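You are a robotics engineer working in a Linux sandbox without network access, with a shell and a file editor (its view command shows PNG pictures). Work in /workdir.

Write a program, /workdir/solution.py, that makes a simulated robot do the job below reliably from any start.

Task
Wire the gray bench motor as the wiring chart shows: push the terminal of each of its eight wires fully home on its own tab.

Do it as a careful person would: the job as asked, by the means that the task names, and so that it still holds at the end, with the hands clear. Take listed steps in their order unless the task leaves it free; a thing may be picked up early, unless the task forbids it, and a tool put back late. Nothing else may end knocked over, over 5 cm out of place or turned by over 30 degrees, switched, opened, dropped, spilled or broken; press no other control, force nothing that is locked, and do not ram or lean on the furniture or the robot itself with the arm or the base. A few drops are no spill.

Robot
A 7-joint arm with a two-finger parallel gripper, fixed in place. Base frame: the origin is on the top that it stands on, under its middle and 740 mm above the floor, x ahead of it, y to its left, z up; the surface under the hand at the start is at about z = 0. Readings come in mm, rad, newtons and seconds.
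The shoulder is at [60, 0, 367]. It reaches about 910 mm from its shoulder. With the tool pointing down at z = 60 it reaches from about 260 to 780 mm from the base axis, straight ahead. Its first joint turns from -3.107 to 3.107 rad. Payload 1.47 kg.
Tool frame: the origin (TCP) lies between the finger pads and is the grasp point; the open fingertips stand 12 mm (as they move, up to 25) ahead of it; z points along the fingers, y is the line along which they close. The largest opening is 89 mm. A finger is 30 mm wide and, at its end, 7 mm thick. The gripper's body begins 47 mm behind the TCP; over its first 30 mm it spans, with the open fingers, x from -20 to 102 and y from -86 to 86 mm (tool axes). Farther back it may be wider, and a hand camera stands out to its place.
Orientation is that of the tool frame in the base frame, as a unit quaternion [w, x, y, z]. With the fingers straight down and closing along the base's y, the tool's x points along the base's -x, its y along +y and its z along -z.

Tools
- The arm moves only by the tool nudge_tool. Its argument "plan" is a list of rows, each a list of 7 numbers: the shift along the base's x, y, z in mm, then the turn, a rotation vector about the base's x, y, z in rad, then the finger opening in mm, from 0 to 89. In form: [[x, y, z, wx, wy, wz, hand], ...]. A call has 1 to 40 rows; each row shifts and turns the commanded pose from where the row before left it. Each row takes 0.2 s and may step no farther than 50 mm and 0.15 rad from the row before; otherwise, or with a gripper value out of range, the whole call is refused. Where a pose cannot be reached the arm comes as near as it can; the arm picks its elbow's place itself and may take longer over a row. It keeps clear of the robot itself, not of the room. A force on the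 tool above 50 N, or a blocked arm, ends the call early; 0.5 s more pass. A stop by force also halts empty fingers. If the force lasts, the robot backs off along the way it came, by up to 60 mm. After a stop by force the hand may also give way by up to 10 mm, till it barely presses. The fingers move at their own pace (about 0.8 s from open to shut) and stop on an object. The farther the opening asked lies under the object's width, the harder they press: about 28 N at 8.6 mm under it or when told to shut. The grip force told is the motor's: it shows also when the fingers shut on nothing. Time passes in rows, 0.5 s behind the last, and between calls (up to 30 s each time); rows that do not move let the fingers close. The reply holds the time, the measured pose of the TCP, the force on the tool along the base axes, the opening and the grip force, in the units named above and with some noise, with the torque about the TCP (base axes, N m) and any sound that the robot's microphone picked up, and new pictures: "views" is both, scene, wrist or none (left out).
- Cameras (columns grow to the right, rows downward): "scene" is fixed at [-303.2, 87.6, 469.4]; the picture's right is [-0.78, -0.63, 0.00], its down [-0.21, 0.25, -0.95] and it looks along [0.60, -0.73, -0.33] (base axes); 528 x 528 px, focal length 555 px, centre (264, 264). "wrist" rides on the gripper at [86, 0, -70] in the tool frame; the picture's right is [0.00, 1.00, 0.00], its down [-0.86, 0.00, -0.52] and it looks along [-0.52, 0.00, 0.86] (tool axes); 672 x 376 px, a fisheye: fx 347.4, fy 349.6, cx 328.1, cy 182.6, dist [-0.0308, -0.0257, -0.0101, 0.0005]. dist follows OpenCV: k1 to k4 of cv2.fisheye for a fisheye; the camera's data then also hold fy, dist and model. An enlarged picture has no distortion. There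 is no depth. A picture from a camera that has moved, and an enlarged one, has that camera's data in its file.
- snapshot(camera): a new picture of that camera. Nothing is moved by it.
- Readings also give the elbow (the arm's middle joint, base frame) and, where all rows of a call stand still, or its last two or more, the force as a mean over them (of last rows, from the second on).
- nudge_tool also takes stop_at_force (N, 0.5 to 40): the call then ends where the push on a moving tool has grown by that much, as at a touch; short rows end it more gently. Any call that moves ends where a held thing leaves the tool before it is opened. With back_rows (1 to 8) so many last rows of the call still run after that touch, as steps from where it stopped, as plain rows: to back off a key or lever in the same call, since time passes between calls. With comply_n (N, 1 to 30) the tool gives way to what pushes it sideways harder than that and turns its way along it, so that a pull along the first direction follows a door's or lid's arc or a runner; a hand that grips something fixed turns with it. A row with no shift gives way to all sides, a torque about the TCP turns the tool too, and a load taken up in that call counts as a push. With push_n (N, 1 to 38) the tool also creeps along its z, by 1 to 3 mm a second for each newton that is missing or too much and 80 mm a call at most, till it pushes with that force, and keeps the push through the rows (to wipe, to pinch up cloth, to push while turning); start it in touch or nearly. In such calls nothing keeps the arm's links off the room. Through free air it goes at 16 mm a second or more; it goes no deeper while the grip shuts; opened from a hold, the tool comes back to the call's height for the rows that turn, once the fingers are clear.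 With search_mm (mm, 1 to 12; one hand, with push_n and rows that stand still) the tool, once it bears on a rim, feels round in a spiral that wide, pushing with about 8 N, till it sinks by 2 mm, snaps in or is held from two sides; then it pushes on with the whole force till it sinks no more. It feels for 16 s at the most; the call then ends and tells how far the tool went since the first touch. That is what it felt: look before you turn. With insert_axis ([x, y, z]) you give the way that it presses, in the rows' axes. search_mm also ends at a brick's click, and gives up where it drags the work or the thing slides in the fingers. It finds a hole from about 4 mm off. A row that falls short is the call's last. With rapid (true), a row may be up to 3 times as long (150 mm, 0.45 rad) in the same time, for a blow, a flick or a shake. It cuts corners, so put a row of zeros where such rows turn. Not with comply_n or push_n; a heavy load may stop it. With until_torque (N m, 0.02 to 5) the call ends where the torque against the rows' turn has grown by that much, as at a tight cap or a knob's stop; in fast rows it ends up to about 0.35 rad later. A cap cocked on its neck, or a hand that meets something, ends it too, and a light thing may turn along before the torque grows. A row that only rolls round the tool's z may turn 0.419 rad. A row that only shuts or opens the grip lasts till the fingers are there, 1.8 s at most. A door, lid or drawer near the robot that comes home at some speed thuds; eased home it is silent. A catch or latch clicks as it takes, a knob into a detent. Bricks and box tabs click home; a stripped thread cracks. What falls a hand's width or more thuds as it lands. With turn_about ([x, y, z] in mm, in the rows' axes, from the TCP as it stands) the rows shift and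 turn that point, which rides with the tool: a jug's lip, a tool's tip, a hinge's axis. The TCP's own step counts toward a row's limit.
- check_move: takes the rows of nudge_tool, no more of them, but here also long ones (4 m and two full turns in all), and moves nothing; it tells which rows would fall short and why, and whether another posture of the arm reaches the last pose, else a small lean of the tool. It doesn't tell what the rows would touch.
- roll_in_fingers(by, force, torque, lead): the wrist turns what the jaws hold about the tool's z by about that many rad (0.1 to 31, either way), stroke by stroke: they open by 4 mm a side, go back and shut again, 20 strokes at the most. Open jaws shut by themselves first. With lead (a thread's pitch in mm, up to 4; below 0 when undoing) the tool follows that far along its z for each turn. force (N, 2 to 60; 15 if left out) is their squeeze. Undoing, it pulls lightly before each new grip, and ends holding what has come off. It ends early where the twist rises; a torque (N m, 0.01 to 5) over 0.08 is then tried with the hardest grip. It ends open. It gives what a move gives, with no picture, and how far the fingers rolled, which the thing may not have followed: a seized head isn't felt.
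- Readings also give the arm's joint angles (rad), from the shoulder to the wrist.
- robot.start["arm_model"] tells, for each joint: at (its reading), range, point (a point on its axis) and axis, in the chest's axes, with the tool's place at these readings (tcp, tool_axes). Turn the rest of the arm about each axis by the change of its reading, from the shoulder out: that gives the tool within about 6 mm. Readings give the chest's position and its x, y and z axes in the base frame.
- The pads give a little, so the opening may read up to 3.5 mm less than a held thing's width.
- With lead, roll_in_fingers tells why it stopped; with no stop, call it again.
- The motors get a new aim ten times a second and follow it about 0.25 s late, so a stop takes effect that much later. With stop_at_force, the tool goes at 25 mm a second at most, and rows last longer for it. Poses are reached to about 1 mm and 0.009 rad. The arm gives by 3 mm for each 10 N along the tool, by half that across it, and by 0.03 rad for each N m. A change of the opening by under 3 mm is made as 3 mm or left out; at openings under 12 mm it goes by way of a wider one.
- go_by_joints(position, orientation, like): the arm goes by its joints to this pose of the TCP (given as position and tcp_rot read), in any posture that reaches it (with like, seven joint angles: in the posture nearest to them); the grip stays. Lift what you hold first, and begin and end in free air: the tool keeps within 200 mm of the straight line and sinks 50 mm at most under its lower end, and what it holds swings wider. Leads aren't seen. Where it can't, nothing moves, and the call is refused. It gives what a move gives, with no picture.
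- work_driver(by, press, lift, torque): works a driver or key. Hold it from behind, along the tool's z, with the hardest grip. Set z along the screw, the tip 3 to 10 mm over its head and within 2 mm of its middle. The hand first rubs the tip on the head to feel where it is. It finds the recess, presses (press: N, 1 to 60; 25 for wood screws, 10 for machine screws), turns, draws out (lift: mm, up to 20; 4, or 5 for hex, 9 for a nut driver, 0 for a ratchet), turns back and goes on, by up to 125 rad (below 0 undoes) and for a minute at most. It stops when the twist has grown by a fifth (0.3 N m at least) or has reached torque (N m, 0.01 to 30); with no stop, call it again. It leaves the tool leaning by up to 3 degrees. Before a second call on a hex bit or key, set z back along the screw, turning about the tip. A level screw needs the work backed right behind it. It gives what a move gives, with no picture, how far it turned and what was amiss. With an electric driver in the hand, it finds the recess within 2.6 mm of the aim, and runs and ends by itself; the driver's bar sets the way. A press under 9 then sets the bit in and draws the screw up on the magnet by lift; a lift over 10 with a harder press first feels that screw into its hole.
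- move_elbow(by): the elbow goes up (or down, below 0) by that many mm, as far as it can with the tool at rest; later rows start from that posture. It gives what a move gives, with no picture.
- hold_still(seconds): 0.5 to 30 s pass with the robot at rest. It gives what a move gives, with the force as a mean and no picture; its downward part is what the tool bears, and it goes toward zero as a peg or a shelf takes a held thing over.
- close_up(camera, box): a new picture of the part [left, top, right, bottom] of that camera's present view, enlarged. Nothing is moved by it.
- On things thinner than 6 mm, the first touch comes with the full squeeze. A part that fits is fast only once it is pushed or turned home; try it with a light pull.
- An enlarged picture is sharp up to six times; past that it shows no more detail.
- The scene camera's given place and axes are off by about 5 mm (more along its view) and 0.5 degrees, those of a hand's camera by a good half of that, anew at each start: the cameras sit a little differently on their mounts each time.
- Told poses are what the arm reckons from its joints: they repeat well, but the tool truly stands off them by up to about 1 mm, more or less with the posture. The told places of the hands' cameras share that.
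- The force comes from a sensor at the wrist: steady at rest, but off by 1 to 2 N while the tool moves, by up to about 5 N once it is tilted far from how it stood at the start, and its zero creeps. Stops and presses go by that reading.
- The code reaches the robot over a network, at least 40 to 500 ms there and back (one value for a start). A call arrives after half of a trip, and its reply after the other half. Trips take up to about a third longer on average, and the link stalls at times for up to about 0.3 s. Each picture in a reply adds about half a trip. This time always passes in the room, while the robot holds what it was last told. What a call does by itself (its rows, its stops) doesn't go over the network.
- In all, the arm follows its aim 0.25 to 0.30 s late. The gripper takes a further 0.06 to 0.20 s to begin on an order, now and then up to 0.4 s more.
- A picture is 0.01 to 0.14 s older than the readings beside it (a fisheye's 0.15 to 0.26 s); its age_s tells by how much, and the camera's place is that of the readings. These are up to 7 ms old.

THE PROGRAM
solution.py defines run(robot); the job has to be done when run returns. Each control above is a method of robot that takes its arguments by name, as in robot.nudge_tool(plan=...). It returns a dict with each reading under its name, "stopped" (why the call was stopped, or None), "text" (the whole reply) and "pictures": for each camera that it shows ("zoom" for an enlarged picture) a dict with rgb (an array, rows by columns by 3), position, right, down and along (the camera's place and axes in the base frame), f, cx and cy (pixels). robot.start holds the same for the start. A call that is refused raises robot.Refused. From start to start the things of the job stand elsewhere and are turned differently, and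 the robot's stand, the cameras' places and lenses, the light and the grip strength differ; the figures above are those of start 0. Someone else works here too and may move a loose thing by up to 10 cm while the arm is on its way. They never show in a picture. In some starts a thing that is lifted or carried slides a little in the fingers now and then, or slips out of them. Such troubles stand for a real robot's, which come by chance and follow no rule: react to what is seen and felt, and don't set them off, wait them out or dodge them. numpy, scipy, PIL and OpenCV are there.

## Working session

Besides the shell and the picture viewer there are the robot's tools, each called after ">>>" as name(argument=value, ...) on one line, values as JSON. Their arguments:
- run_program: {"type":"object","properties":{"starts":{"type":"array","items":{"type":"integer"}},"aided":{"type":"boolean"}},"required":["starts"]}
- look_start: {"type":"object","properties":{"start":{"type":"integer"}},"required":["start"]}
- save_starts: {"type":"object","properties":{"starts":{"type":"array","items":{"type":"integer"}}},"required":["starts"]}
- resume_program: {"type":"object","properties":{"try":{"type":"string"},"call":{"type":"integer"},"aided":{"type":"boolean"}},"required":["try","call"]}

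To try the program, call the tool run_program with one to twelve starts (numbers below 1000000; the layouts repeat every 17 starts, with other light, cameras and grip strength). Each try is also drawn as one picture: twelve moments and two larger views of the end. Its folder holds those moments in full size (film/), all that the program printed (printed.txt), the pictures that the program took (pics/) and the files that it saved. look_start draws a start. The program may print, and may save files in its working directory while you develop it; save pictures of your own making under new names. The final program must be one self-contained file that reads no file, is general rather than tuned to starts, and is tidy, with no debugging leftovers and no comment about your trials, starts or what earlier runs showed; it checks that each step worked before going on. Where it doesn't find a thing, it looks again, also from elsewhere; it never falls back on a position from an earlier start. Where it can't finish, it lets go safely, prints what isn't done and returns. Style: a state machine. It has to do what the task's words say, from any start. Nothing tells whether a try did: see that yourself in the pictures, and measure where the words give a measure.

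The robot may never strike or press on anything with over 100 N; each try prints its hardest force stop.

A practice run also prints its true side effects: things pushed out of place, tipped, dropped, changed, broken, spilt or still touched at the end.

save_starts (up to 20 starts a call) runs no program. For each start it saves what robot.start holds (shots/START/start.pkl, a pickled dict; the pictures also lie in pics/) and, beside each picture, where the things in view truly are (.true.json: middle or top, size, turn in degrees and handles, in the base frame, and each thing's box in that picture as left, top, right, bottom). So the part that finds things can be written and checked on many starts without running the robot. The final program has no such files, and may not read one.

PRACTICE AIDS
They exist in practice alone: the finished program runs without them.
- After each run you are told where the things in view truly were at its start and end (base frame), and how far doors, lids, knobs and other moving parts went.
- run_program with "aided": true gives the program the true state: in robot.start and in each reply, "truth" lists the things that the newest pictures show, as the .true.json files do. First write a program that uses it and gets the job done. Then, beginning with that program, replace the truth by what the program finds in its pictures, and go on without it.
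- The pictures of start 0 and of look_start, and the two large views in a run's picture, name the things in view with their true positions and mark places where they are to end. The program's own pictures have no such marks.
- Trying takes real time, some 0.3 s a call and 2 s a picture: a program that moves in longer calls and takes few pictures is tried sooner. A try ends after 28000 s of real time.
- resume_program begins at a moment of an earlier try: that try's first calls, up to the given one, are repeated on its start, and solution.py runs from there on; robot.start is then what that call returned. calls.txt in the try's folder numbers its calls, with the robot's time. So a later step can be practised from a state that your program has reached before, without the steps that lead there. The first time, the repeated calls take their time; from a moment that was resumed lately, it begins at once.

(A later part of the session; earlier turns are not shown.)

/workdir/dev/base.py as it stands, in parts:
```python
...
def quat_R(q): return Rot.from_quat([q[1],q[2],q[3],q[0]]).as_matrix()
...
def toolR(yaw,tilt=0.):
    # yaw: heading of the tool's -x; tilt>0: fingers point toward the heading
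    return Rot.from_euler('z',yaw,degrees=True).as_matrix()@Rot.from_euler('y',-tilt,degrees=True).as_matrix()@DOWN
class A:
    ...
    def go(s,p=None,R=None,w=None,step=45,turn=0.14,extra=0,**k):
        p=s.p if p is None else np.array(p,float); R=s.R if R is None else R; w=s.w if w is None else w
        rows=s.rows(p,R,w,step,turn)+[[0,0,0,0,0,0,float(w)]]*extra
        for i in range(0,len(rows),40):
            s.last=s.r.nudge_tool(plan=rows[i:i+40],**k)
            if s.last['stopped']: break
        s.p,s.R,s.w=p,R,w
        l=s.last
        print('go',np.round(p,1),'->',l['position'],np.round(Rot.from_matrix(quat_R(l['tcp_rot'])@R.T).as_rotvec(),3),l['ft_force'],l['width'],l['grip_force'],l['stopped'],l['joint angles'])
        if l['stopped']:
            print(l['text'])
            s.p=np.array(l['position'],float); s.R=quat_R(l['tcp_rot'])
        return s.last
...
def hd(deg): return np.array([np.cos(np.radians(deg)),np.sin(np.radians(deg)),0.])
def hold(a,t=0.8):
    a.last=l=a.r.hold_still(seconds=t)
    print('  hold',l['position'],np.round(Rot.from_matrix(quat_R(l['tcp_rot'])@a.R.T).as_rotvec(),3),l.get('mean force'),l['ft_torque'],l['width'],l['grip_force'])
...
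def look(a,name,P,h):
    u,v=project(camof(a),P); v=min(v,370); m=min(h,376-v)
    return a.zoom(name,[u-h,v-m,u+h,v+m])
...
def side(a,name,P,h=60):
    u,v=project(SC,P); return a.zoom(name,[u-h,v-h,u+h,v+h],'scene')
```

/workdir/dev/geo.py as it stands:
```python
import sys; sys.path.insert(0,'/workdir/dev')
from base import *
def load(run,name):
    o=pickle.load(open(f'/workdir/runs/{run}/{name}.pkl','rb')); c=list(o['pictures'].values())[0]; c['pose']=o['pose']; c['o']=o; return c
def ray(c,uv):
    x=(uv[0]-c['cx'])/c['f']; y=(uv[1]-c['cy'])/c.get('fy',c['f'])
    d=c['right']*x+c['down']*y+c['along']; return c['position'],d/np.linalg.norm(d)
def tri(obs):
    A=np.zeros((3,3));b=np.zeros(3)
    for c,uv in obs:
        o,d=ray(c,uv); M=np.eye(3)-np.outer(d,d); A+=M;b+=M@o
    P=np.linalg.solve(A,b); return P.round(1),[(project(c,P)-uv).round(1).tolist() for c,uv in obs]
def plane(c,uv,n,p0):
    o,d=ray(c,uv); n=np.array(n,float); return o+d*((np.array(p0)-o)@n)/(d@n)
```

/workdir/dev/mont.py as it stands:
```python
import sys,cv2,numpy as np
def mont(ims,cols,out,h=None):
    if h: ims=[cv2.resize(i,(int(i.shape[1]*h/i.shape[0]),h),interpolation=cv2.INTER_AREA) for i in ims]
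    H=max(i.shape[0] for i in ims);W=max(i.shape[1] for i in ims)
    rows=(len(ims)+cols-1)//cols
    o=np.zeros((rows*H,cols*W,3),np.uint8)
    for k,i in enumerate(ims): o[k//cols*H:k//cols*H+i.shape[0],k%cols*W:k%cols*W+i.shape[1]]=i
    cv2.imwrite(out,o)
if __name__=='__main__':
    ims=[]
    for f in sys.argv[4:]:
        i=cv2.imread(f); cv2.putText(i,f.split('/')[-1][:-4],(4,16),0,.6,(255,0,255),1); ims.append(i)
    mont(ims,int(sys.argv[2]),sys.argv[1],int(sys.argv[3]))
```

```bash
cd /workdir; head -14 runs/008_start0/printed.txt; tail -2 runs/008_start0/calls.txt; python3 dev/mont.py v/a.png 4 400 $(ls runs/008_start0/pics/*zoom*.png | tail -7)
```

```text
go [ 223. -460.   75.] -> [222.4, -459.7, 74.3] [ 0.002  0.006 -0.004] [-0.3, -0.1, -0.2] 10.7 28.1 None [-1.082, 0.529, -0.138, 2.161, 0.141, 0.464, 1.817]
  hold [222.7, -459.7, 74.3] [ 0.002  0.006 -0.004] [-0.25, 0.12, -0.37] [-0.03, -0.03, 0.0] 10.7 27.9
go [ 225. -460.   75.] -> [224.9, -459.6, 75.2] [ 0.     0.006 -0.004] [-0.2, 0.0, -0.4] 10.7 27.5 None [-1.11, 0.525, -0.108, 2.159, 0.106, 0.466, 1.847]
   T [0.0, -0.04, 0.0] []
go [ 226. -460.   75.] -> [226.3, -459.4, 75.0] [ 0.002  0.006 -0.004] [-0.3, 0.0, -0.1] 10.7 27.7 None [-1.107, 0.527, -0.108, 2.157, 0.108, 0.466, 1.848]
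   T [0.0, -0.04, 0.0] []
go [ 227. -460.   75.] -> [226.3, -459.4, 75.0] [ 0.002  0.006 -0.004] [-0.4, 0.1, -0.1] 10.7 27.9 None [-1.107, 0.527, -0.108, 2.157, 0.108, 0.466, 1.848]
   T [-0.02, -0.07, 0.0] []
go [ 228. -460.   75.] -> [227.4, -459.6, 74.7] [ 0.002  0.006 -0.004] [-0.6, 0.0, -0.6] 10.7 27.8 None [-1.103, 0.529, -0.11, 2.154, 0.106, 0.468, 1.852]
   T [0.02, -0.03, 0.01] []
go [ 229. -460.   75.] -> [229.5, -459.9, 74.5] [ 0.     0.006 -0.004] [-0.1, 0.0, -0.4] 10.7 27.9 None [-1.101, 0.531, -0.108, 2.15, 0.108, 0.468, 1.854]
   T [0.0, -0.03, 0.0] []
go [ 230. -460.   75.] -> [229.7, -458.9, 74.6] [ 0.002  0.006 -0.004] [-0.1, 0.1, -0.3] 10.7 27.9 None [-1.1, 0.531, -0.108, 2.154, 0.108, 0.468, 1.855]
   T [-0.01, -0.02, 0.0] []
66 64.0 s close_up
67 64.1 s close_up
```

View /workdir/v/a.png

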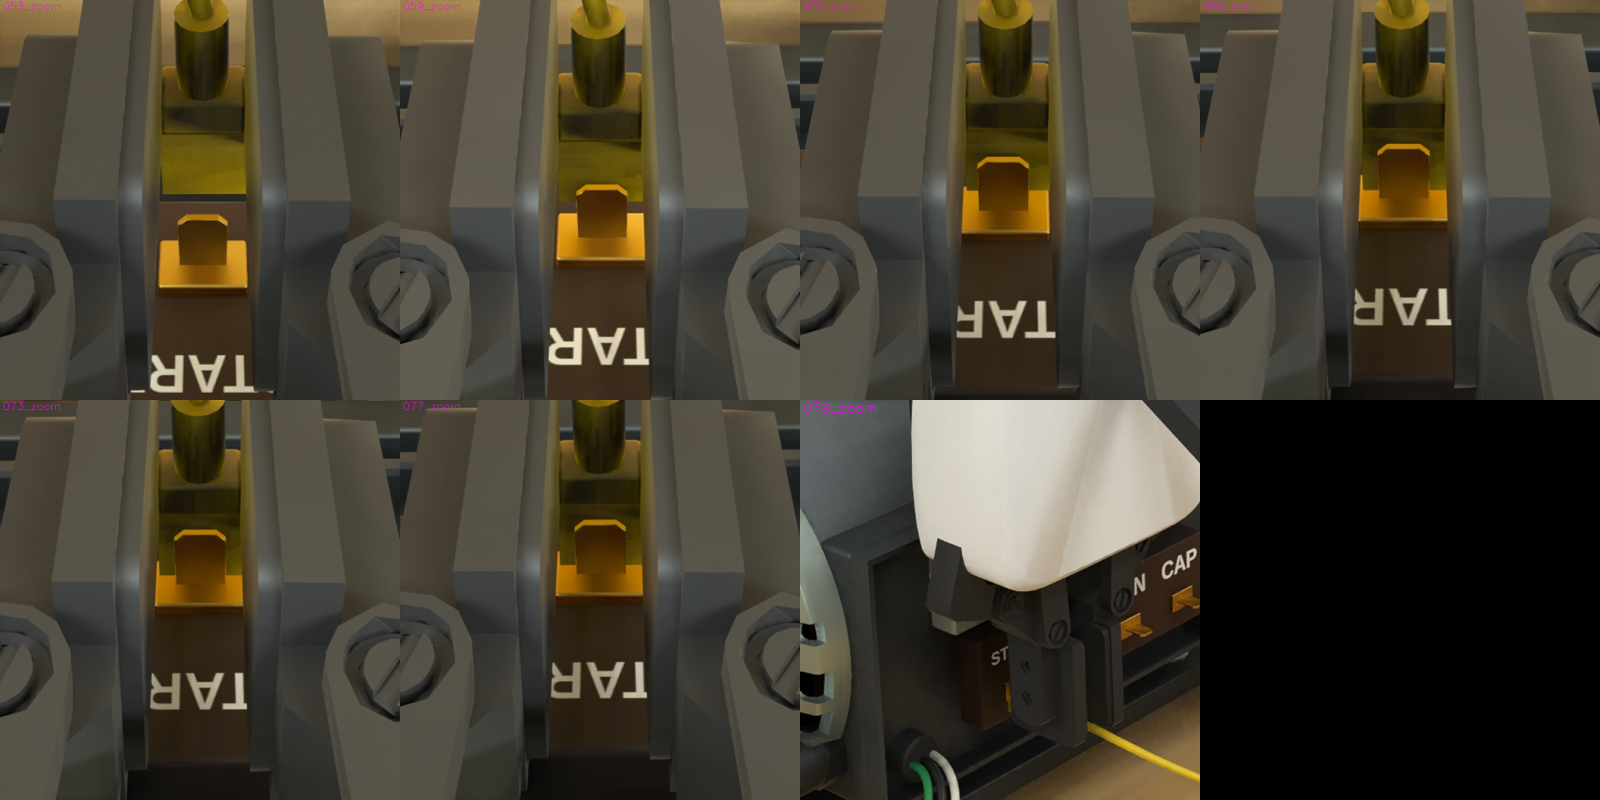

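```bash
cd /workdir; cat dev/base.py > solution.py; cat >> solution.py <<'EOF'
def tr(o,n='yellow'):
    print('   truth',[(t['centre'],t['yaw'],t['tilt'],t['foot_top_z']) for t in o.get('truth',[]) if t['name']==n+' spade terminal'])
def run(robot):
    a=A(robot); a.w=0; a.p=np.array([215,-460,75.]); a.R=toolR(0)
    a.go([223,-460,80.5]); hold(a)
    look(a,'i0',a.p+a.R@[-20,0,21],56)
    for x in range(226,262,2):
        l=a.go([x,-460,80.5],step=2)
        print('   T',l['ft_torque'],l['text'].split('\n')[11:])
        if x in (230,236,242): look(a,f'i{x}',a.p+a.R@[-20,0,21],56)
        if abs(l['ft_force'][0])>26: break
    hold(a)
    look(a,'i9',l['position']+a.R@[-20,0,21],56)
    a.go(l['position']); hold(a)
    a.go(w=18,extra=2)
    a.go(a.p+[-5,0,12],step=6)
    a.go(a.p+[-40,0,20]); hold(a)
    look(a,'j',[250,-460,57],56)
    side(a,'s9',[250,-460,57],25)
    tr(robot.snapshot(camera='wrist'))
EOF
sed -i "s/,l\['joint angles'\])/)/" solution.py dev/base.py
```

```text
(no output)
```

>>> resume_program(try="007_start0", call=41, aided=true)

```text
start 0: the program ran to its end; ended at 71 s after 33 calls; force stops 0; side effects: none; picture: runs/009_start0/film.png
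truly, at the start (base frame, mm): white motor wire middle [225.0, -399.0, 12.0]; white spade terminal middle [210.0, -454.0, 3.0], turned 175.0 degrees; black motor wire middle [198.0, -386.0, 9.0]; black spade terminal middle [158.0, -458.0, 3.0], turned -179.0 degrees; green motor wire middle [160.0, -368.0, 8.0]; green spade terminal middle [70.0, -444.0, 3.0], turned 180.0 degrees; red motor wire middle [234.0, -612.0, 17.0]; red spade terminal middle [210.0, -589.0, 3.0], turned 0.0 degrees; orange motor wire middle [209.0, -605.0, 10.0]; orange spade terminal middle [176.0, -545.0, 3.0], turned -1.0 degrees; brown motor wire middle [192.0, -615.0, 8.0]; brown spade terminal middle [145.0, -538.0, 3.0], turned 6.0 degrees; blue motor wire middle [184.0, -657.0, 7.0]; blue spade terminal middle [123.0, -596.0, 3.0], turned 8.0 degrees; yellow motor wire middle [161.0, -667.0, 6.0]; yellow spade terminal middle [72.0, -587.0, 3.0], turned 7.0 degrees
truly, at the end (base frame, mm): white motor wire middle [225.0, -399.0, 12.0]; white spade terminal middle [210.0, -454.0, 3.0], turned 175.0 degrees; black motor wire middle [198.0, -386.0, 9.0]; black spade terminal middle [158.0, -458.0, 3.0], turned -179.0 degrees; green motor wire middle [160.0, -368.0, 8.0]; green spade terminal middle [70.0, -444.0, 3.0], turned 180.0 degrees; red motor wire middle [233.0, -612.0, 18.0]; red spade terminal middle [210.0, -589.0, 3.0], turned -1.0 degrees; orange motor wire middle [209.0, -605.0, 10.0]; orange spade terminal middle [176.0, -545.0, 3.0], turned -1.0 degrees; brown motor wire middle [192.0, -615.0, 8.0]; brown spade terminal middle [145.0, -538.0, 3.0], turned 6.0 degrees; blue motor wire middle [176.0, -618.0, 7.0]; blue spade terminal middle [129.0, -521.0,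 3.0], turned 3.0 degrees; yellow motor wire middle [192.0, -564.0, 19.0]; yellow spade terminal middle [246.0, -461.0, 56.0], turned -90.0 degrees
.0, 0.0, 0.0], [0.0, 1.0, 0.0], [0.0, 0.0, 1.0]]']
go [ 242.  -460.    80.5] -> [231.6, -459.8, 79.4] [ 0.008  0.022 -0.014] [-15.3, 2.6, 2.0] 10.7 28.1 None
   T [0.11, 0.2, 0.08] ['chest axes: [[1.0, 0.0, 0.0], [0.0, 1.0, 0.0], [0.0, 0.0, 1.0]]']
go [ 244.  -460.    80.5] -> [235.5, -459.7, 79.2] [ 0.004  0.02  -0.014] [-13.0, 1.3, 0.5] 10.7 27.7 None
   T [0.01, 0.22, 0.03] ['chest axes: [[1.0, 0.0, 0.0], [0.0, 1.0, 0.0], [0.0, 0.0, 1.0]]', 'heard: snap']
go [ 246.  -460.    80.5] -> [235.5, -459.7, 79.3] [ 0.004  0.02  -0.016] [-14.7, 1.3, 1.3] 10.7 27.8 None
   T [0.02, 0.24, 0.03] ['chest axes: [[1.0, 0.0, 0.0], [0.0, 1.0, 0.0], [0.0, 0.0, 1.0]]']
go [ 248.  -460.    80.5] -> [235.8, -459.7, 79.2] [ 0.006  0.024 -0.018] [-18.3, 2.2, 2.7] 10.7 28.3 None
   T [0.05, 0.27, 0.05] ['chest axes: [[1.0, 0.0, 0.0], [0.0, 1.0, 0.0], [0.0, 0.0, 1.0]]']
go [ 250.  -460.    80.5] -> [235.9, -459.7, 79.1] [ 0.008  0.024 -0.018] [-20.4, 2.9, 3.5] 10.7 27.9 None
   T [0.04, 0.24, 0.1] ['chest axes: [[1.0, 0.0, 0.0], [0.0, 1.0, -0.0001], [0.0, 0.0001, 1.0]]']
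go [ 252.  -460.    80.5] -> [236.0, -459.7, 79.0] [ 0.008  0.022 -0.018] [-22.7, 3.9, 4.2] 10.7 27.9 None
   T [-0.02, 0.14, 0.15] ['chest axes: [[1.0, 0.0, 0.0001], [0.0, 1.0, -0.0001], [-0.0001, 0.0001, 1.0]]']
go [ 254.  -460.    80.5] -> [236.0, -459.7, 79.0] [ 0.008  0.022 -0.016] [-25.4, 3.2, 4.9] 10.7 28.0 None
   T [0.1, 0.15, 0.17] ['chest axes: [[1.0, 0.0, 0.0001], [0.0, 1.0, -0.0001], [-0.0001, 0.0001, 1.0]]']
go [ 256.  -460.    80.5] -> [236.0, -459.7, 79.0] [ 0.008  0.022 -0.016] [-27.6, 4.1, 5.5] 10.7 27.5 None
   T [0.06, 0.07, 0.21] ['chest axes: [[1.0, 0.0, 0.0001], [0.0, 1.0, -0.0001], [-0.0001, 0.0001, 1.0]]']
  hold [236.0, -459.7, 79.0] [ 0.008  0.022 -0.016] [-27.6, 4.1, 5.58] [0.08, 0.09, 0.2] 10.7 27.7
go [ 236.  -459.7   79. ] -> [235.7, -459.8, 78.7] [-0.002  0.006  0.   ] [-2.5, -0.1, -0.5] 10.7 28.1 None
  hold [235.7, -459.8, 78.7] [-0.002  0.006 -0.002] [-1.82, -0.37, -0.92] [0.03, -0.03, -0.01] 10.7 28.1
go [ 236.  -459.7   79. ] -> [235.7, -459.1, 78.8] [-0.002  0.006 -0.002] [-0.3, 0.0, -0.3] 18.1 0.1 None
go [ 231.  -459.7   91. ] -> [230.1, -459.2, 90.2] [-0.002  0.006 -0.002] [-0.3, -0.4, -0.5] 18.1 0.1 None
go [ 191.  -459.7  111. ] -> [191.3, -458.4, 110.4] [-0.002  0.006  0.   ] [-0.2, -0.2, -0.2] 18.1 0.2 None
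  hold [190.9, -459.2, 110.7] [ 0.     0.006 -0.002] [-0.13, -0.09, -0.27] [0.0, -0.01, 0.0] 18.1 0.1
   truth [([246.0, -461.0, 56.0], -90.0, 90, [53.0, 59.0])]
```

```bash
cd /workdir; head -12 runs/009_start0/printed.txt; python3 dev/mont.py v/a.png 4 400 $(ls runs/009_start0/pics/*zoom*.png | tail -7)
```

```text
go [ 223.  -460.    80.5] -> [222.7, -460.0, 80.5] [ 0.     0.008 -0.008] [-0.3, 0.3, -0.1] 10.7 27.8 None
  hold [223.1, -459.6, 80.0] [ 0.     0.006 -0.006] [-0.23, 0.13, -0.35] [-0.02, -0.03, 0.0] 10.7 27.5
go [ 226.  -460.    80.5] -> [225.6, -459.6, 79.9] [ 0.     0.006 -0.006] [-0.1, 0.0, -0.4] 10.7 28.2 None
   T [0.0, -0.01, 0.0] ['chest axes: [[1.0, 0.0, 0.0], [0.0, 1.0, 0.0], [0.0, 0.0, 1.0]]']
go [ 228.  -460.    80.5] -> [226.9, -459.6, 79.6] [ 0.     0.01  -0.008] [-2.0, -0.9, -2.0] 10.7 27.7 None
   T [-0.02, 0.05, -0.02] ['chest axes: [[1.0, 0.0, 0.0], [0.0, 1.0, 0.0], [0.0, 0.0, 1.0]]']
go [ 230.  -460.    80.5] -> [228.2, -459.9, 79.2] [ 0.002  0.01  -0.006] [-3.8, -0.2, -2.0] 10.7 28.2 None
   T [-0.01, 0.05, -0.01] ['chest axes: [[1.0, 0.0, 0.0], [0.0, 1.0, 0.0], [0.0, 0.0, 1.0]]']
go [ 232.  -460.    80.5] -> [228.7, -459.8, 79.3] [ 0.002  0.014 -0.008] [-5.6, -0.7, -1.9] 10.7 28.0 None
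   T [-0.03, 0.1, -0.02] ['chest axes: [[1.0, 0.0, 0.0], [0.0, 1.0, 0.0], [0.0, 0.0, 1.0]]']
go [ 234.  -460.    80.5] -> [229.1, -459.8, 79.4] [ 0.002  0.016 -0.01 ] [-7.6, -0.4, -1.1] 10.7 27.8 None
   T [0.02, 0.13, -0.01] ['chest axes: [[1.0, 0.0, 0.0], [0.0, 1.0, 0.0], [0.0, 0.0, 1.0]]']
```

View /workdir/v/a.png

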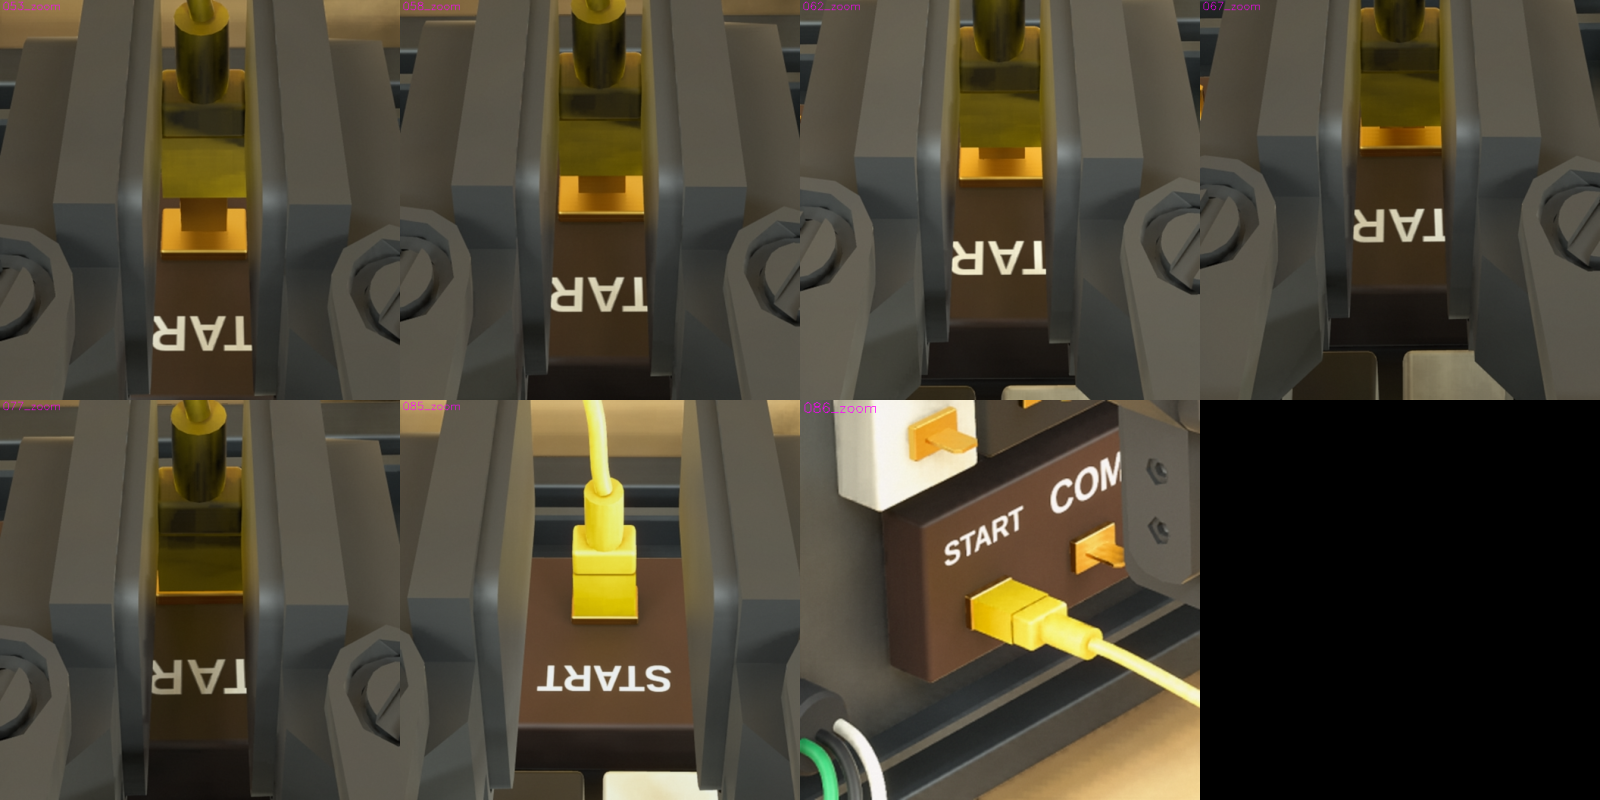

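```bash
cd /workdir; cat > dev/exp.py <<'EOF'
def truth(a,n):
    o=a.r.snapshot(camera='scene')
    t=[t for t in o['truth'] if t['name']==n+' spade terminal']
    if not t:
        o=a.r.snapshot(camera='wrist'); t=[t for t in o['truth'] if t['name']==n+' spade terminal']
    t=t[0]
    print('TRUTH',n,t['centre'],t['yaw'],t['tilt'])
    return np.array([*t['centre'][:2],0.]),(t['yaw']+90+180)%360-180
TAB=dict(yellow=(45,56),brown=(15,56),red=(-15,56),orange=(-45,56),black=(58,98),white=(28,98),blue=(-2,98),green=(-34,98))
def over(a,name):
    a.go([a.p[0],a.p[1],max(a.p[2],150)])
    a.go([170,-505,230],toolR(0,-20),w=89); hold(a,.5)
    look(a,name,[160,-505,0],190)
    side(a,name+'s',[190,-505,40],105)
def drag(a,n,to,turn=0):
    T,H=truth(a,n); B=T+5.5*hd(H)
    G=B+[-7,0,0]
    a.go(G+[0,0,60],toolR(0),w=2)
    a.go(G+[0,0,35])
    a.go(G+[0,0,26],step=.6,stop_at_force=3)
    a.go(a.p+[0,0,-1.5]); hold(a,.5)
    a.go(a.p+[*(np.array(to)-B[:2]),0],toolR(turn),step=5); 
    truth(a,n)
    a.go(a.p+[0,0,30]); hold(a,1)
    truth(a,n)
def plug(a,n,prot):
    T,H=truth(a,n); G=T-(prot-13.5)*hd(H)
    a.go(G+[0,0,90],toolR(H),w=19); hold(a,.5)
    look(a,n+'_h',T,70)
    a.go(G+[0,0,28],step=15)
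    a.go(G+[0,0,22],step=.5,stop_at_force=3)
    a.go(a.p+[0,0,.6]); hold(a,.5)
    look(a,n+'_g',T,50)
    a.go(w=0)
    a.go(a.p+[0,0,25]); hold(a,.5)
    look(a,n+'_l',a.p+a.R@[-10,0,21],50)
    y,z=TAB[n]; home=np.array([259.5-prot,-505+y,z+22.5])
    a.go([min(a.p[0],180),a.p[1],z+50],step=25)
    a.go([185,home[1],z+50],toolR(0),step=25,turn=.12)
    a.go(home+[-22,0,25]); hold(a,.5); look(a,n+'_a',a.p+a.R@[-20,0,21],56)
    a.go(home+[-16,0,0],step=10); hold(a,.6)
    look(a,n+'_p',a.p+a.R@[-20,0,21],56)
    side(a,n+'_ps',a.p,70)
    a.go(a.p+(home+[-16,0,0]-a.last['position'])*[0,1,1]+[16,0,0],step=2)
    for i in range(8):
        l=a.last; F=np.array(l['ft_force'])
        if 'heard' in l['text']: print('HEARD',l.get('heard'),l['ft_torque']); break
        if F[0]<-26: break
        e=Rot.from_matrix(toolR(0)@quat_R(l['tcp_rot']).T)
        a.go(a.p+[3.5,.3*F[1],.2*F[2]],e.as_matrix()@a.R,step=1.5)
    a.go(a.last['position'],toolR(0),step=4)
    a.go(a.p+[-3,0,0])
    a.go(a.p+[3,0,0],w=18,extra=1)
    a.go(a.p+[-3,0,12],step=6)
    a.go(a.p+[-30,0,20]); hold(a,.5)
    look(a,n+'_d',home+[prot-10,0,-22.5],56)
    truth(a,n)
EOF
sed -i "s/^            print(l\['text'\])//; s/l\['grip_force'\],l\['stopped'\])/l['grip_force'],(l['stopped'] or '')[:60])/" dev/base.py
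cat dev/base.py dev/exp.py > solution.py; cat >> solution.py <<'EOF'
def run(robot):
    a=A(robot)
    over(a,'o0')
    drag(a,'red',[192,-510],-20)
    drag(a,'white',[188,-440])
    over(a,'o1')
    plug(a,'red',24.5)
    over(a,'o2')
    plug(a,'orange',24.5)
    over(a,'o3')
EOF
```

```text
(no output)
```

>>> run_program(starts=[0], aided=true)

```text
start 0: the program ran to its end; ended at 118 s after 113 calls; force stops 1, the hardest at 50 N; side effects: none; picture: runs/010_start0/film.png
truly, at the start (base frame, mm): white motor wire middle [225.0, -399.0, 12.0]; white spade terminal middle [210.0, -454.0, 3.0], turned 175.0 degrees; black motor wire middle [198.0, -386.0, 9.0]; black spade terminal middle [158.0, -458.0, 3.0], turned -179.0 degrees; green motor wire middle [160.0, -368.0, 8.0]; green spade terminal middle [70.0, -444.0, 3.0], turned 180.0 degrees; red motor wire middle [234.0, -612.0, 17.0]; red spade terminal middle [210.0, -589.0, 3.0], turned 0.0 degrees; orange motor wire middle [209.0, -605.0, 10.0]; orange spade terminal middle [176.0, -545.0, 3.0], turned -1.0 degrees; brown motor wire middle [192.0, -615.0, 8.0]; brown spade terminal middle [145.0, -538.0, 3.0], turned 6.0 degrees; blue motor wire middle [184.0, -657.0, 7.0]; blue spade terminal middle [123.0, -596.0, 3.0], turned 8.0 degrees; yellow motor wire middle [161.0, -667.0, 6.0]; yellow spade terminal middle [72.0, -587.0, 3.0], turned 7.0 degrees
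truly, at the end (base frame, mm): white motor wire middle [225.0, -398.0, 12.0]; white spade terminal middle [210.0, -453.0, 3.0], turned 174.0 degrees; black motor wire middle [198.0, -386.0, 9.0]; black spade terminal middle [158.0, -458.0, 3.0], turned -179.0 degrees; green motor wire middle [160.0, -368.0, 8.0]; green spade terminal middle [70.0, -444.0, 3.0], turned 180.0 degrees; red motor wire middle [222.0, -601.0, 15.0]; red spade terminal middle [207.0, -569.0, 5.0], turned -20.0 degrees; orange motor wire middle [210.0, -576.0, 25.0]; orange spade terminal middle [246.0, -551.0, 56.0], turned -90.0 degrees; brown motor wire middle [192.0, -615.0, 8.0]; brown spade terminal middle [145.0, -538.0, 3.0], turned 6.0 degrees; blue motor wire middle [184.0, -657.0, 7.0]; blue spade terminal middle [123.0, -596.0, 3.0], turned 8.0 degrees; yellow motor wire middle [161.0, -667.0, 6.0]; yellow spade terminal middle [72.0, -587.0, 3.0], turned 7.0 degrees
the force on the tool changed by as much a
go [ 173.6 -554.1   25.3] -> [173.6, -554.1, 24.7] [0. 0. 0.] [-0.5, 0.2, -0.2] 19.1 0.0 
  hold [173.6, -554.1, 24.7] [0. 0. 0.] [-0.43, 0.14, -0.09] [0.0, -0.05, 0.0] 19.1 0.1
go [ 173.6 -554.1   25.3] -> [173.6, -553.9, 25.5] [0. 0. 0.] [-0.3, 0.1, -0.4] 10.7 28.0 
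go [ 173.6 -554.1   50.3] -> [172.4, -553.3, 50.1] [0. 0. 0.] [-0.4, 0.4, -0.5] 10.7 28.1 
  hold [172.6, -554.1, 50.4] [0. 0. 0.] [-0.41, -0.02, -0.28] [0.0, -0.05, 0.0] 10.7 28.0
go [ 173.6 -554.1  106. ] -> [172.5, -553.7, 105.9] [0. 0. 0.] [-0.3, 0.2, -0.6] 10.7 27.6 
go [ 185. -550.  106.] -> [184.4, -550.5, 105.7] [0.    0.002 0.002] [-0.1, 0.0, -0.4] 10.7 28.1 
go [ 213.  -550.   103.5] -> [213.4, -550.4, 103.5] [0.    0.002 0.006] [0.0, -0.1, -0.7] 10.7 28.0 
  hold [212.6, -550.3, 103.6] [0.    0.002 0.004] [-0.08, 0.04, -0.52] [-0.01, -0.01, 0.0] 10.7 28.0
go [ 219.  -550.    78.5] -> [219.7, -550.2, 78.4] [0.    0.002 0.006] [-0.1, 0.1, -0.1] 10.7 27.7 
  hold [219.2, -550.1, 78.5] [0.    0.002 0.004] [-0.14, -0.01, -0.14] [0.0, -0.01, -0.01] 10.7 27.6
go [ 235.  -549.9   78.5] -> [227.0, -550.0, 77.9] [ 0.002  0.012 -0.002] [-8.9, 1.8, 0.8] 10.7 28.0 
go [ 238.5 -549.4   78.7] -> [228.1, -549.8, 77.8] [ 0.     0.022 -0.004] [-11.7, 2.1, 1.8] 10.7 27.7 
go [ 242.  -548.7   79. ] -> [228.5, -549.7, 77.5] [ 0.002  0.02  -0.012] [-14.9, 1.2, 0.2] 10.7 27.8 
go [ 245.5 -548.4   79.1] -> [232.8, -549.6, 77.8] [-0.002  0.02  -0.016] [-13.7, -0.4, -0.4] 10.7 28.4 
HEARD snap [-0.01, 0.3, -0.01]
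go [ 232.8 -549.6   77.8] -> [232.9, -549.7, 77.9] [-0.004  0.004  0.002] [-0.6, -0.6, -0.5] 10.7 27.7 
go [ 229.8 -549.6   77.8] -> [232.8, -549.7, 77.8] [-0.006  0.     0.004] [2.9, -2.1, -1.7] 10.7 28.1 
go [ 232.8 -549.6   77.8] -> [232.7, -549.5, 77.8] [-0.004  0.     0.004] [0.0, -0.1, -0.3] 17.6 0.1 
go [ 229.8 -549.6   89.8] -> [229.7, -549.8, 89.9] [-0.006 -0.002  0.004] [0.0, 0.0, -0.2] 17.6 0.1 
go [ 199.8 -549.6  109.8] -> [200.3, -550.0, 110.4] [-0.006  0.     0.004] [-0.1, 0.1, -0.2] 17.6 0.0 
  hold [200.3, -549.9, 110.4] [-0.006  0.     0.004] [-0.11, 0.11, -0.27] [-0.03, -0.04, -0.01] 17.6 0.1
TRUTH orange [246.0, -551.0, 56.0] -90.0 92
go [ 199.8 -549.6  150. ] -> [200.0, -549.8, 149.7] [-0.006  0.     0.004] [-0.3, 0.1, -0.1] 17.6 0.0 
go [ 170. -505.  230.] -> [169.6, -504.9, 230.1] [-0.006  0.001  0.003] [-0.1, 0.0, -0.3] 88.4 0.0 
  hold [169.7, -504.9, 229.8] [-0.008  0.003  0.003] [-0.22, -0.26, -0.48] [0.04, -0.01, -0.02] 88.4 0.0
```

```bash
cd /workdir; cat > dev/show.py <<'EOF'
import sys; sys.path.insert(0,'/workdir/dev')
from geo import *
from mont import mont
ims=[]
for n in sys.argv[4:]:
    i=load(sys.argv[1],n)['rgb'][...,::-1].copy(); cv2.putText(i,n,(4,20),0,.8,(255,0,255),2); ims.append(i)
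mont(ims,int(sys.argv[2]),'/workdir/v/a.png',int(sys.argv[3]))
EOF
grep -v hold runs/010_start0/printed.txt | head -48 | cut -c1-130; python3 dev/show.py 010_start0 4 480 o0 o1 o2 o3 o1s o2s o3s orange_ps
```

```text
go [ 175.2 -424.8  445.2] -> [175.0, -424.9, 445.1] [0. 0. 0.] [0.0, -0.1, -0.1] 88.8 0.1 
go [ 170. -505.  230.] -> [169.9, -505.8, 230.6] [-0.001  0.001 -0.004] [-0.2, -0.4, -0.4] 88.8 0.0 
TRUTH red [210.0, -589.0, 3.0] 0.0 90
go [ 203.  -583.5   60. ] -> [202.9, -584.1, 59.5] [-0.002  0.002 -0.002] [-0.3, -0.4, -0.2] 1.3 0.1 
go [ 203.  -583.5   35. ] -> [202.9, -583.4, 35.0] [-0.002  0.002 -0.002] [0.0, 0.1, -0.1] 1.3 0.1 
go [ 203.  -583.5   26. ] -> [203.0, -583.7, 30.7] [-0.002  0.002 -0.002] [-0.1, -0.2, 0.2] 1.3 0.0 stopped in row 11: the force o
go [ 203.  -583.7   29.2] -> [203.0, -583.8, 30.7] [0. 0. 0.] [-0.4, 1.1, 3.6] 1.3 0.0 
go [ 185.  -510.2   29.2] -> [185.2, -510.2, 29.0] [ 0.004 -0.001 -0.001] [0.0, -0.3, -0.2] 1.3 0.1 
TRUTH red [207.0, -587.0, 3.0] -1.0 90
go [ 185.  -510.2   59.2] -> [185.4, -509.6, 59.5] [ 0.002 -0.     0.001] [-0.1, -0.1, 0.0] 1.3 0.0 
TRUTH red [207.0, -587.0, 3.0] -1.0 90
TRUTH white [210.0, -454.0, 3.0] 175.0 90
go [ 202.5 -459.5   60. ] -> [202.3, -459.3, 60.3] [0.004 0.    0.   ] [0.1, 0.1, -0.2] 1.3 0.2 
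go [ 202.5 -459.5   35. ] -> [202.5, -460.5, 35.3] [ 0.006  0.    -0.002] [-0.2, 0.0, -0.1] 1.3 0.0 
go [ 202.5 -459.5   26. ] -> [202.2, -459.8, 30.8] [ 0.006  0.    -0.002] [0.0, -0.2, 0.1] 1.3 0.0 stopped in row 9: the force on 
go [ 202.2 -459.8   29.3] -> [202.2, -460.3, 30.7] [-0.002  0.    -0.   ] [-1.2, -0.1, 3.9] 1.3 0.1 
go [ 180.7 -440.3   29.3] -> [180.7, -440.2, 28.5] [ 0.    -0.006  0.006] [-0.1, -0.2, -0.2] 1.3 0.1 
TRUTH white [209.0, -453.0, 4.0] 174.0 90
go [ 180.7 -440.3   59.3] -> [181.1, -439.8, 58.9] [-0.002 -0.006  0.006] [0.2, -0.1, -0.3] 1.3 0.0 
TRUTH white [210.0, -453.0, 3.0] 174.0 90
go [ 180.7 -440.3  150. ] -> [180.8, -439.8, 150.3] [-0.004 -0.006  0.008] [-0.1, -0.2, -0.5] 1.3 0.1 
go [ 170. -505.  230.] -> [170.6, -504.8, 230.6] [-0.003 -0.003  0.005] [-0.2, -0.2, -0.3] 88.8 0.1 
TRUTH red [207.0, -587.0, 3.0] -1.0 90
go [ 206.8 -598.    90. ] -> [207.1, -598.3, 89.7] [ 0.003 -0.009  0.003] [0.3, 0.1, -0.2] 19.1 0.2 
go [ 206.8 -598.    28. ] -> [206.8, -598.0, 84.3] [ 0.001 -0.013  0.   ] [-1.1, -0.1, 1.3] 19.1 0.1 stopped in row 2: the force o
go [ 206.8 -598.    22. ] -> [206.7, -598.5, 84.7] [-0.001  0.001  0.001] [-1.4, 0.3, 0.6] 19.1 0.0 stopped in row 4: the force on
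go [ 206.7 -598.5   85.3] -> [206.8, -598.2, 85.1] [ 0.    -0.    -0.001] [-2.1, -1.1, 0.4] 18.9 0.0 
go [ 206.7 -598.5   85.3] -> [207.3, -598.3, 85.1] [0.    0.003 0.   ] [-0.1, -0.2, -0.1] 0.0 21.3 
go [ 206.7 -598.5  110.3] -> [207.3, -597.3, 110.0] [0.    0.003 0.   ] [-0.4, -0.2, 0.0] 0.0 21.7 
go [ 180.  -598.5  106. ] -> [180.7, -598.4, 106.2] [0. 0. 0.] [-0.1, 0.2, -0.3] 0.0 21.6 
go [ 185. -520.  106.] -> [185.3, -520.2, 105.6] [0.006 0.004 0.   ] [-0.5, 0.2, -0.8] 0.0 21.0 
go [ 213.  -520.   103.5] -> [214.0, -520.2, 103.2] [0.006 0.004 0.006] [-0.2, 0.0, -0.1] 0.0 21.3 
go [ 219.  -520.    78.5] -> [219.9, -520.5, 78.5] [0.006 0.004 0.004] [-0.3, -0.2, 0.0] 0.0 21.6 
go [ 235.  -519.6   78.5] -> [235.4, -520.6, 79.0] [0.006 0.006 0.004] [-1.6, 0.2, -0.3] 0.0 21.4 
go [ 238.5 -519.5   78.4] -> [235.4, -520.3, 79.0] [ 0.004  0.01  -0.004] [-5.8, 0.4, 0.9] 0.0 21.9 
go [ 242.  -519.4   78.6] -> [235.3, -520.5, 78.9] [ 0.006  0.01  -0.008] [-10.9, 2.5, 2.7] 0.0 21.3 
go [ 245.5 -518.7   79.2] -> [235.4, -520.4, 79.0] [ 0.01   0.016 -0.014] [-14.4, 2.1, 2.0] 0.0 21.4 
go [ 249.  -518.    79.6] -> [235.5, -520.4, 79.0] [ 0.01   0.024 -0.016] [-17.3, 0.9, 1.9] 0.0 21.2 
go [ 252.5 -517.8   79.9] -> [235.4, -520.4, 78.9] [ 0.008  0.028 -0.018] [-23.1, 2.0, 3.7] 0.0 21.8 
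go [ 256.  -517.2   80.7] -> [235.4, -520.4, 79.0] [ 0.006  0.032 -0.02 ] [-26.2, -0.1, 1.7] 0.0 21.3 
go [ 235.4 -520.4   79. ] -> [235.5, -520.8, 78.9] [ 0.006  0.006 -0.004] [-3.8, 1.1, 0.5] 0.0 21.8 
go [ 232.4 -520.4   79. ] -> [234.4, -520.9, 78.8] [ 0.002  0.002 -0.002] [-0.1, -0.3, -0.3] 0.0 21.6 
go [ 235.4 -520.4   79. ] -> [236.6, -521.4, 78.6] [ 0.002  0.002 -0.002] [-0.8, -0.5, -0.1] 18.1 0.1 
go [ 232.4 -520.4   91. ] -> [233.5, -520.3, 90.0] [ 0.002  0.002 -0.002] [0.0, -0.3, -0.4] 18.1 0.1 
go [ 202.4 -520.4  111. ] -> [204.7, -521.3, 110.6] [ 0.004  0.002 -0.002] [-0.2, -0.2, -0.4] 18.1 0.0 
TRUTH red [207.0, -587.0, 3.0] -1.0 90
go [ 202.4 -520.4  150. ] -> [204.7, -520.6, 149.4] [ 0.002  0.002 -0.004] [-0.1, 0.1, -0.4] 18.1 0.1 
go [ 170. -505.  230.] -> [171.9, -505.9, 230.1] [ 0.001  0.003 -0.004] [-0.3, -0.4, -0.9] 88.8 0.1 
```

View /workdir/v/a.png

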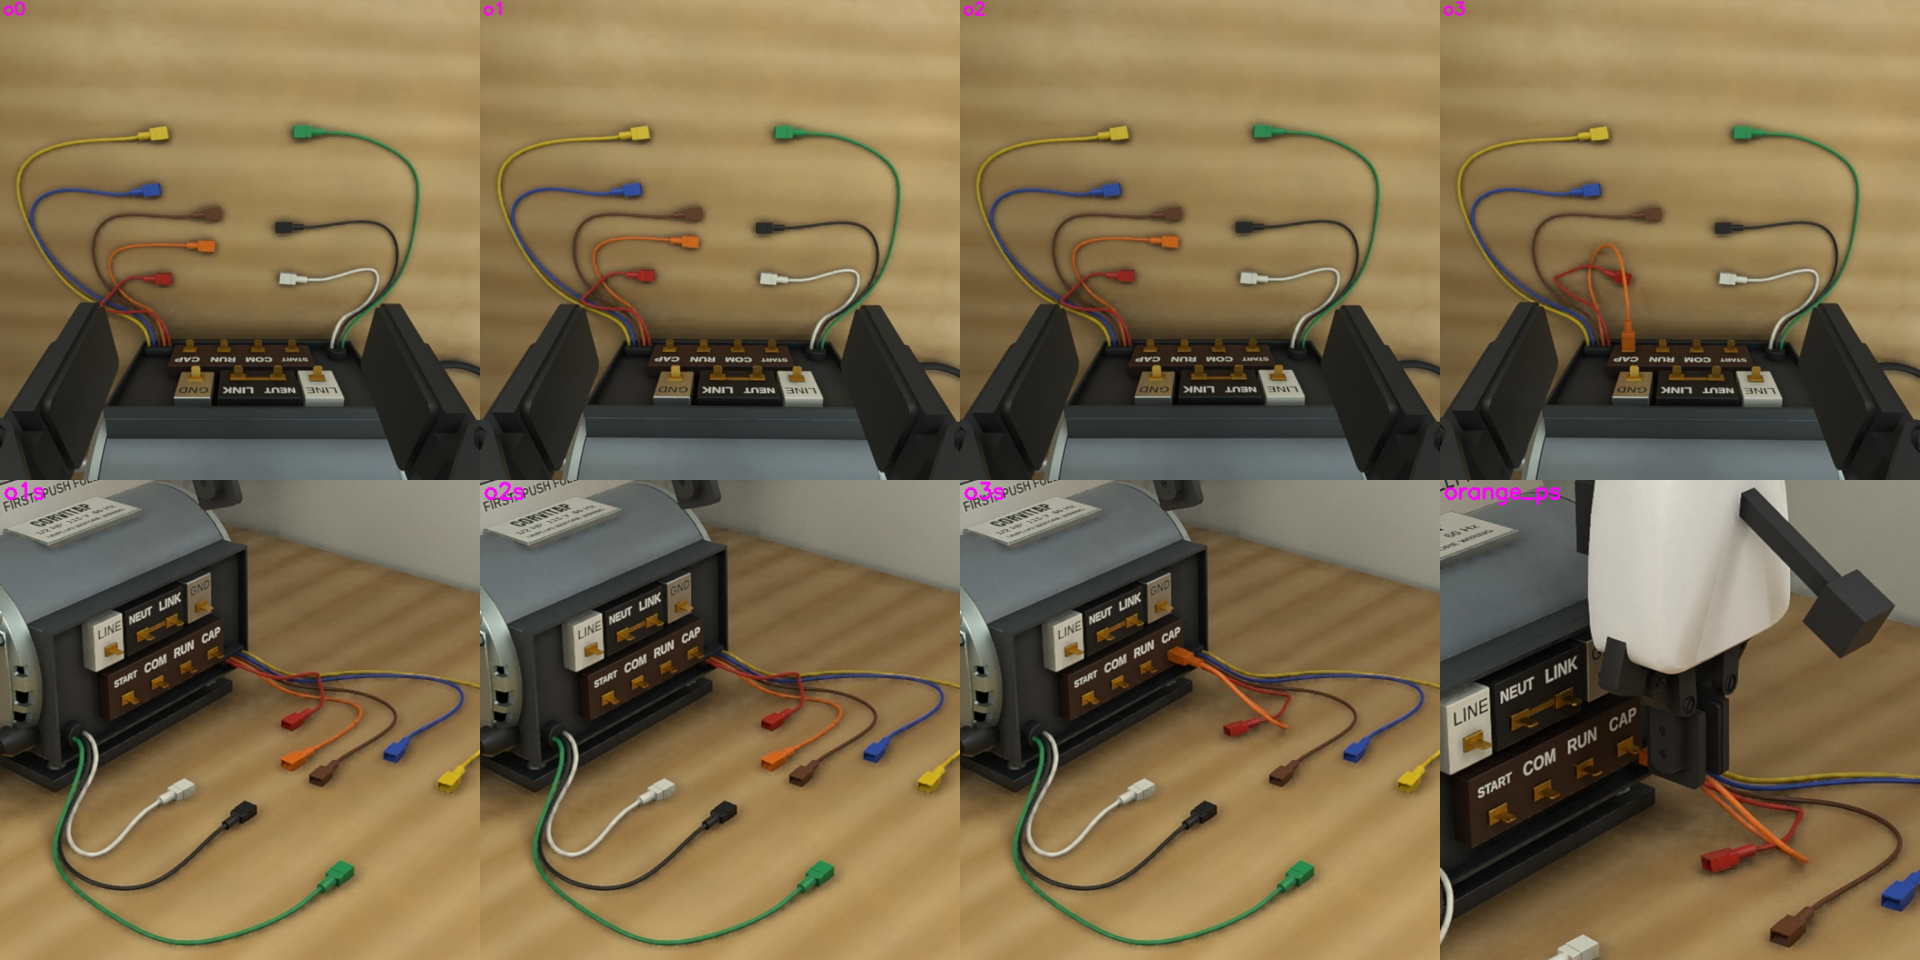

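```bash
cd /workdir; cat >> dev/exp.py <<'EOF'
def pinch(a,n,to,turn,h,w):
    T,H=truth(a,n); yaw=H-90*np.sign(H)
    R=toolR(yaw,4); off=np.array([-7,0,24.3])
    P=lambda T,z,R:np.array([T[0],T[1],z])-R@off
    a.go(P(T,35,R),R,w=35)
    a.go(P(T,10,R))
    a.go(P(T,h,R),step=2); hold(a,.5)
    look(a,n+'_f0',T,70)
    a.go(w=w); hold(a,.5)
    look(a,n+'_f1',T,70)
    a.go(P(T,h+12,R),step=5); truth(a,n)
    side(a,n+'_f2',T,30)
    R=toolR(yaw+turn,4)
    a.go(P(to,h+12,R),R,step=10,turn=.08)
    a.go(P(to,h+.5,R),step=4); truth(a,n)
    a.go(w=33)
    a.go(a.p+[0,0,35]); hold(a,1)
    truth(a,n)
EOF
cat dev/base.py dev/exp.py > solution.py; cat >> solution.py <<'EOF'
def run(robot):
    a=A(robot)
    a.go([180,-480,150])
    pinch(a,'white',[188,-440],20,4.6,22)
    pinch(a,'red',[200,-515],-35,3.0,22)
    over(a,'o1')
EOF
```

```text
(no output)
```

>>> run_program(starts=[0], aided=true)

```text
start 0: the program ran to its end; ended at 39 s after 44 calls; force stops 0; side effects: none; picture: runs/011_start0/film.png
truly, at the start (base frame, mm): white motor wire middle [225.0, -399.0, 12.0]; white spade terminal middle [210.0, -454.0, 3.0], turned 175.0 degrees; black motor wire middle [198.0, -386.0, 9.0]; black spade terminal middle [158.0, -458.0, 3.0], turned -179.0 degrees; green motor wire middle [160.0, -368.0, 8.0]; green spade terminal middle [70.0, -444.0, 3.0], turned 180.0 degrees; red motor wire middle [234.0, -612.0, 17.0]; red spade terminal middle [210.0, -589.0, 3.0], turned 0.0 degrees; orange motor wire middle [209.0, -605.0, 10.0]; orange spade terminal middle [176.0, -545.0, 3.0], turned -1.0 degrees; brown motor wire middle [192.0, -615.0, 8.0]; brown spade terminal middle [145.0, -538.0, 3.0], turned 6.0 degrees; blue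 motor wire middle [184.0, -657.0, 7.0]; blue spade terminal middle [123.0, -596.0, 3.0], turned 8.0 degrees; yellow motor wire middle [161.0, -667.0, 6.0]; yellow spade terminal middle [72.0, -587.0, 3.0], turned 7.0 degrees
truly, at the end (base frame, mm): white motor wire middle [224.0, -400.0, 12.0]; white spade terminal middle [210.0, -456.0, 3.0], turned 175.0 degrees; black motor wire middle [198.0, -386.0, 9.0]; black spade terminal middle [158.0, -458.0, 3.0], turned -179.0 degrees; green motor wire middle [160.0, -368.0, 8.0]; green spade terminal middle [70.0, -444.0, 3.0], turned 180.0 degrees; red motor wire middle [209.0, -577.0, 14.0]; red spade terminal middle [204.0, -533.0, 4.0], turned -37.0 degrees; orange motor wire middle [208.0, -605.0, 10.0]; orange spade terminal middle [173.0, -546.0, 3.0], turned -1.0 degrees; brown motor wire middle [192.0, -615.0, 8.0]; brown spade terminal middle [145.0, -538.0, 3.0], turned 6.0 degrees; blue motor wire middle [184.0, -657.0, 7.0]; blue spade terminal middle [123.0, -596.0, 3.0], turned 8.0 degrees; yellow motor wire middle [161.0, -667.0, 6.0]; yellow spade terminal middle [72.0, -587.0, 3.0], turned 7.0 degrees
-0.17, 0.3] [0.0, 0.01, 0.0] 26.9 12.7
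go [ 201.4 -453.2   40.4] -> [201.4, -453.8, 40.9] [ 0.001 -0.     0.001] [-0.4, 0.1, -0.1] 21.6 0.0 stopped in row 3: the held thing left the tool; the commande
TRUTH white [210.0, -456.0, 3.0] 175.0 90
go [ 179.6 -442.2   40.4] -> [179.5, -442.3, 40.5] [-0.001 -0.001 -0.001] [-0.5, -0.2, 0.0] 21.6 0.1 
go [ 179.6 -442.2   28.9] -> [179.4, -442.3, 29.1] [ 0.001  0.001 -0.001] [-0.3, -0.1, 0.0] 21.6 0.1 
TRUTH white [210.0, -456.0, 3.0] 175.0 90
go [ 179.6 -442.2   28.9] -> [179.5, -442.2, 29.1] [ 0.001  0.001 -0.001] [0.0, -0.1, 0.0] 32.3 0.0 
go [ 179.6 -442.2   63.9] -> [179.6, -441.6, 64.1] [-0.001 -0.001 -0.001] [0.3, 0.0, -0.2] 32.3 0.1 
  hold [179.6, -441.8, 63.9] [ 0.001  0.001 -0.001] [0.08, -0.11, -0.08] [0.03, 0.02, 0.0] 32.3 0.1
TRUTH white [210.0, -456.0, 3.0] 175.0 90
TRUTH red [210.0, -589.0, 3.0] 0.0 90
go [ 201.3 -589.    58.8] -> [201.3, -589.1, 58.6] [ 0.002 -0.004  0.   ] [-0.1, 0.0, -0.2] 35.7 0.1 
go [ 201.3 -589.    33.8] -> [200.9, -589.0, 33.4] [-0.    -0.004  0.002] [-0.1, 0.1, -0.3] 35.7 0.1 
go [ 201.3 -589.    26.8] -> [200.7, -589.3, 26.9] [-0.002 -0.004  0.002] [-0.1, 0.0, -0.1] 35.7 0.0 
  hold [200.7, -589.2, 26.9] [-0.002 -0.004  0.002] [-0.04, -0.03, -0.09] [-0.01, -0.01, 0.0] 35.7 0.1
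go [ 201.3 -589.    26.8] -> [200.8, -589.2, 27.2] [-0.002 -0.004  0.002] [-0.2, 0.4, 0.7] 27.3 13.6 
  hold [200.7, -589.2, 27.2] [-0.002 -0.004  0.002] [-0.05, 0.22, 0.59] [-0.02, -0.04, 0.0] 27.3 14.0
go [ 201.3 -589.    38.8] -> [200.7, -588.8, 38.5] [-0.002 -0.004 -0.   ] [-0.1, 0.0, -0.2] 27.3 13.9 
TRUTH red [210.0, -590.0, 15.0] 0.0 94
go [ 192.9 -510.    38.8] -> [192.4, -509.8, 39.3] [0.001 0.    0.001] [0.0, -0.3, 0.0] 27.3 13.9 
go [ 192.9 -510.    27.3] -> [192.5, -510.1, 27.3] [0.001 0.    0.001] [-0.2, 0.6, 0.9] 27.3 13.9 
TRUTH red [200.0, -516.0, 4.0] -35.0 94
go [ 192.9 -510.    27.3] -> [192.5, -510.1, 27.4] [0.001 0.    0.001] [-0.2, -0.2, 0.2] 32.3 0.2 
go [ 192.9 -510.    62.3] -> [192.1, -509.3, 62.0] [0.001 0.    0.001] [0.2, 0.0, 0.0] 32.3 0.1 
  hold [192.1, -509.4, 61.8] [0.001 0.    0.001] [0.1, -0.04, -0.02] [0.02, 0.02, 0.0] 32.3 0.1
TRUTH red [204.0, -533.0, 4.0] -37.0 91
go [ 192.9 -510.   150. ] -> [191.5, -509.2, 149.5] [0.001 0.    0.001] [-0.3, 0.2, -0.2] 32.3 0.0 
go [ 170. -505.  230.] -> [168.6, -505.0, 230.3] [-0.003 -0.001 -0.004] [-0.2, -0.5, -0.7] 88.8 0.1 
  hold [169.0, -505.0, 229.9] [-0.001 -0.001 -0.004] [-0.24, -0.35, -0.46] [0.06, 0.0, -0.02] 88.8 0.1
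```

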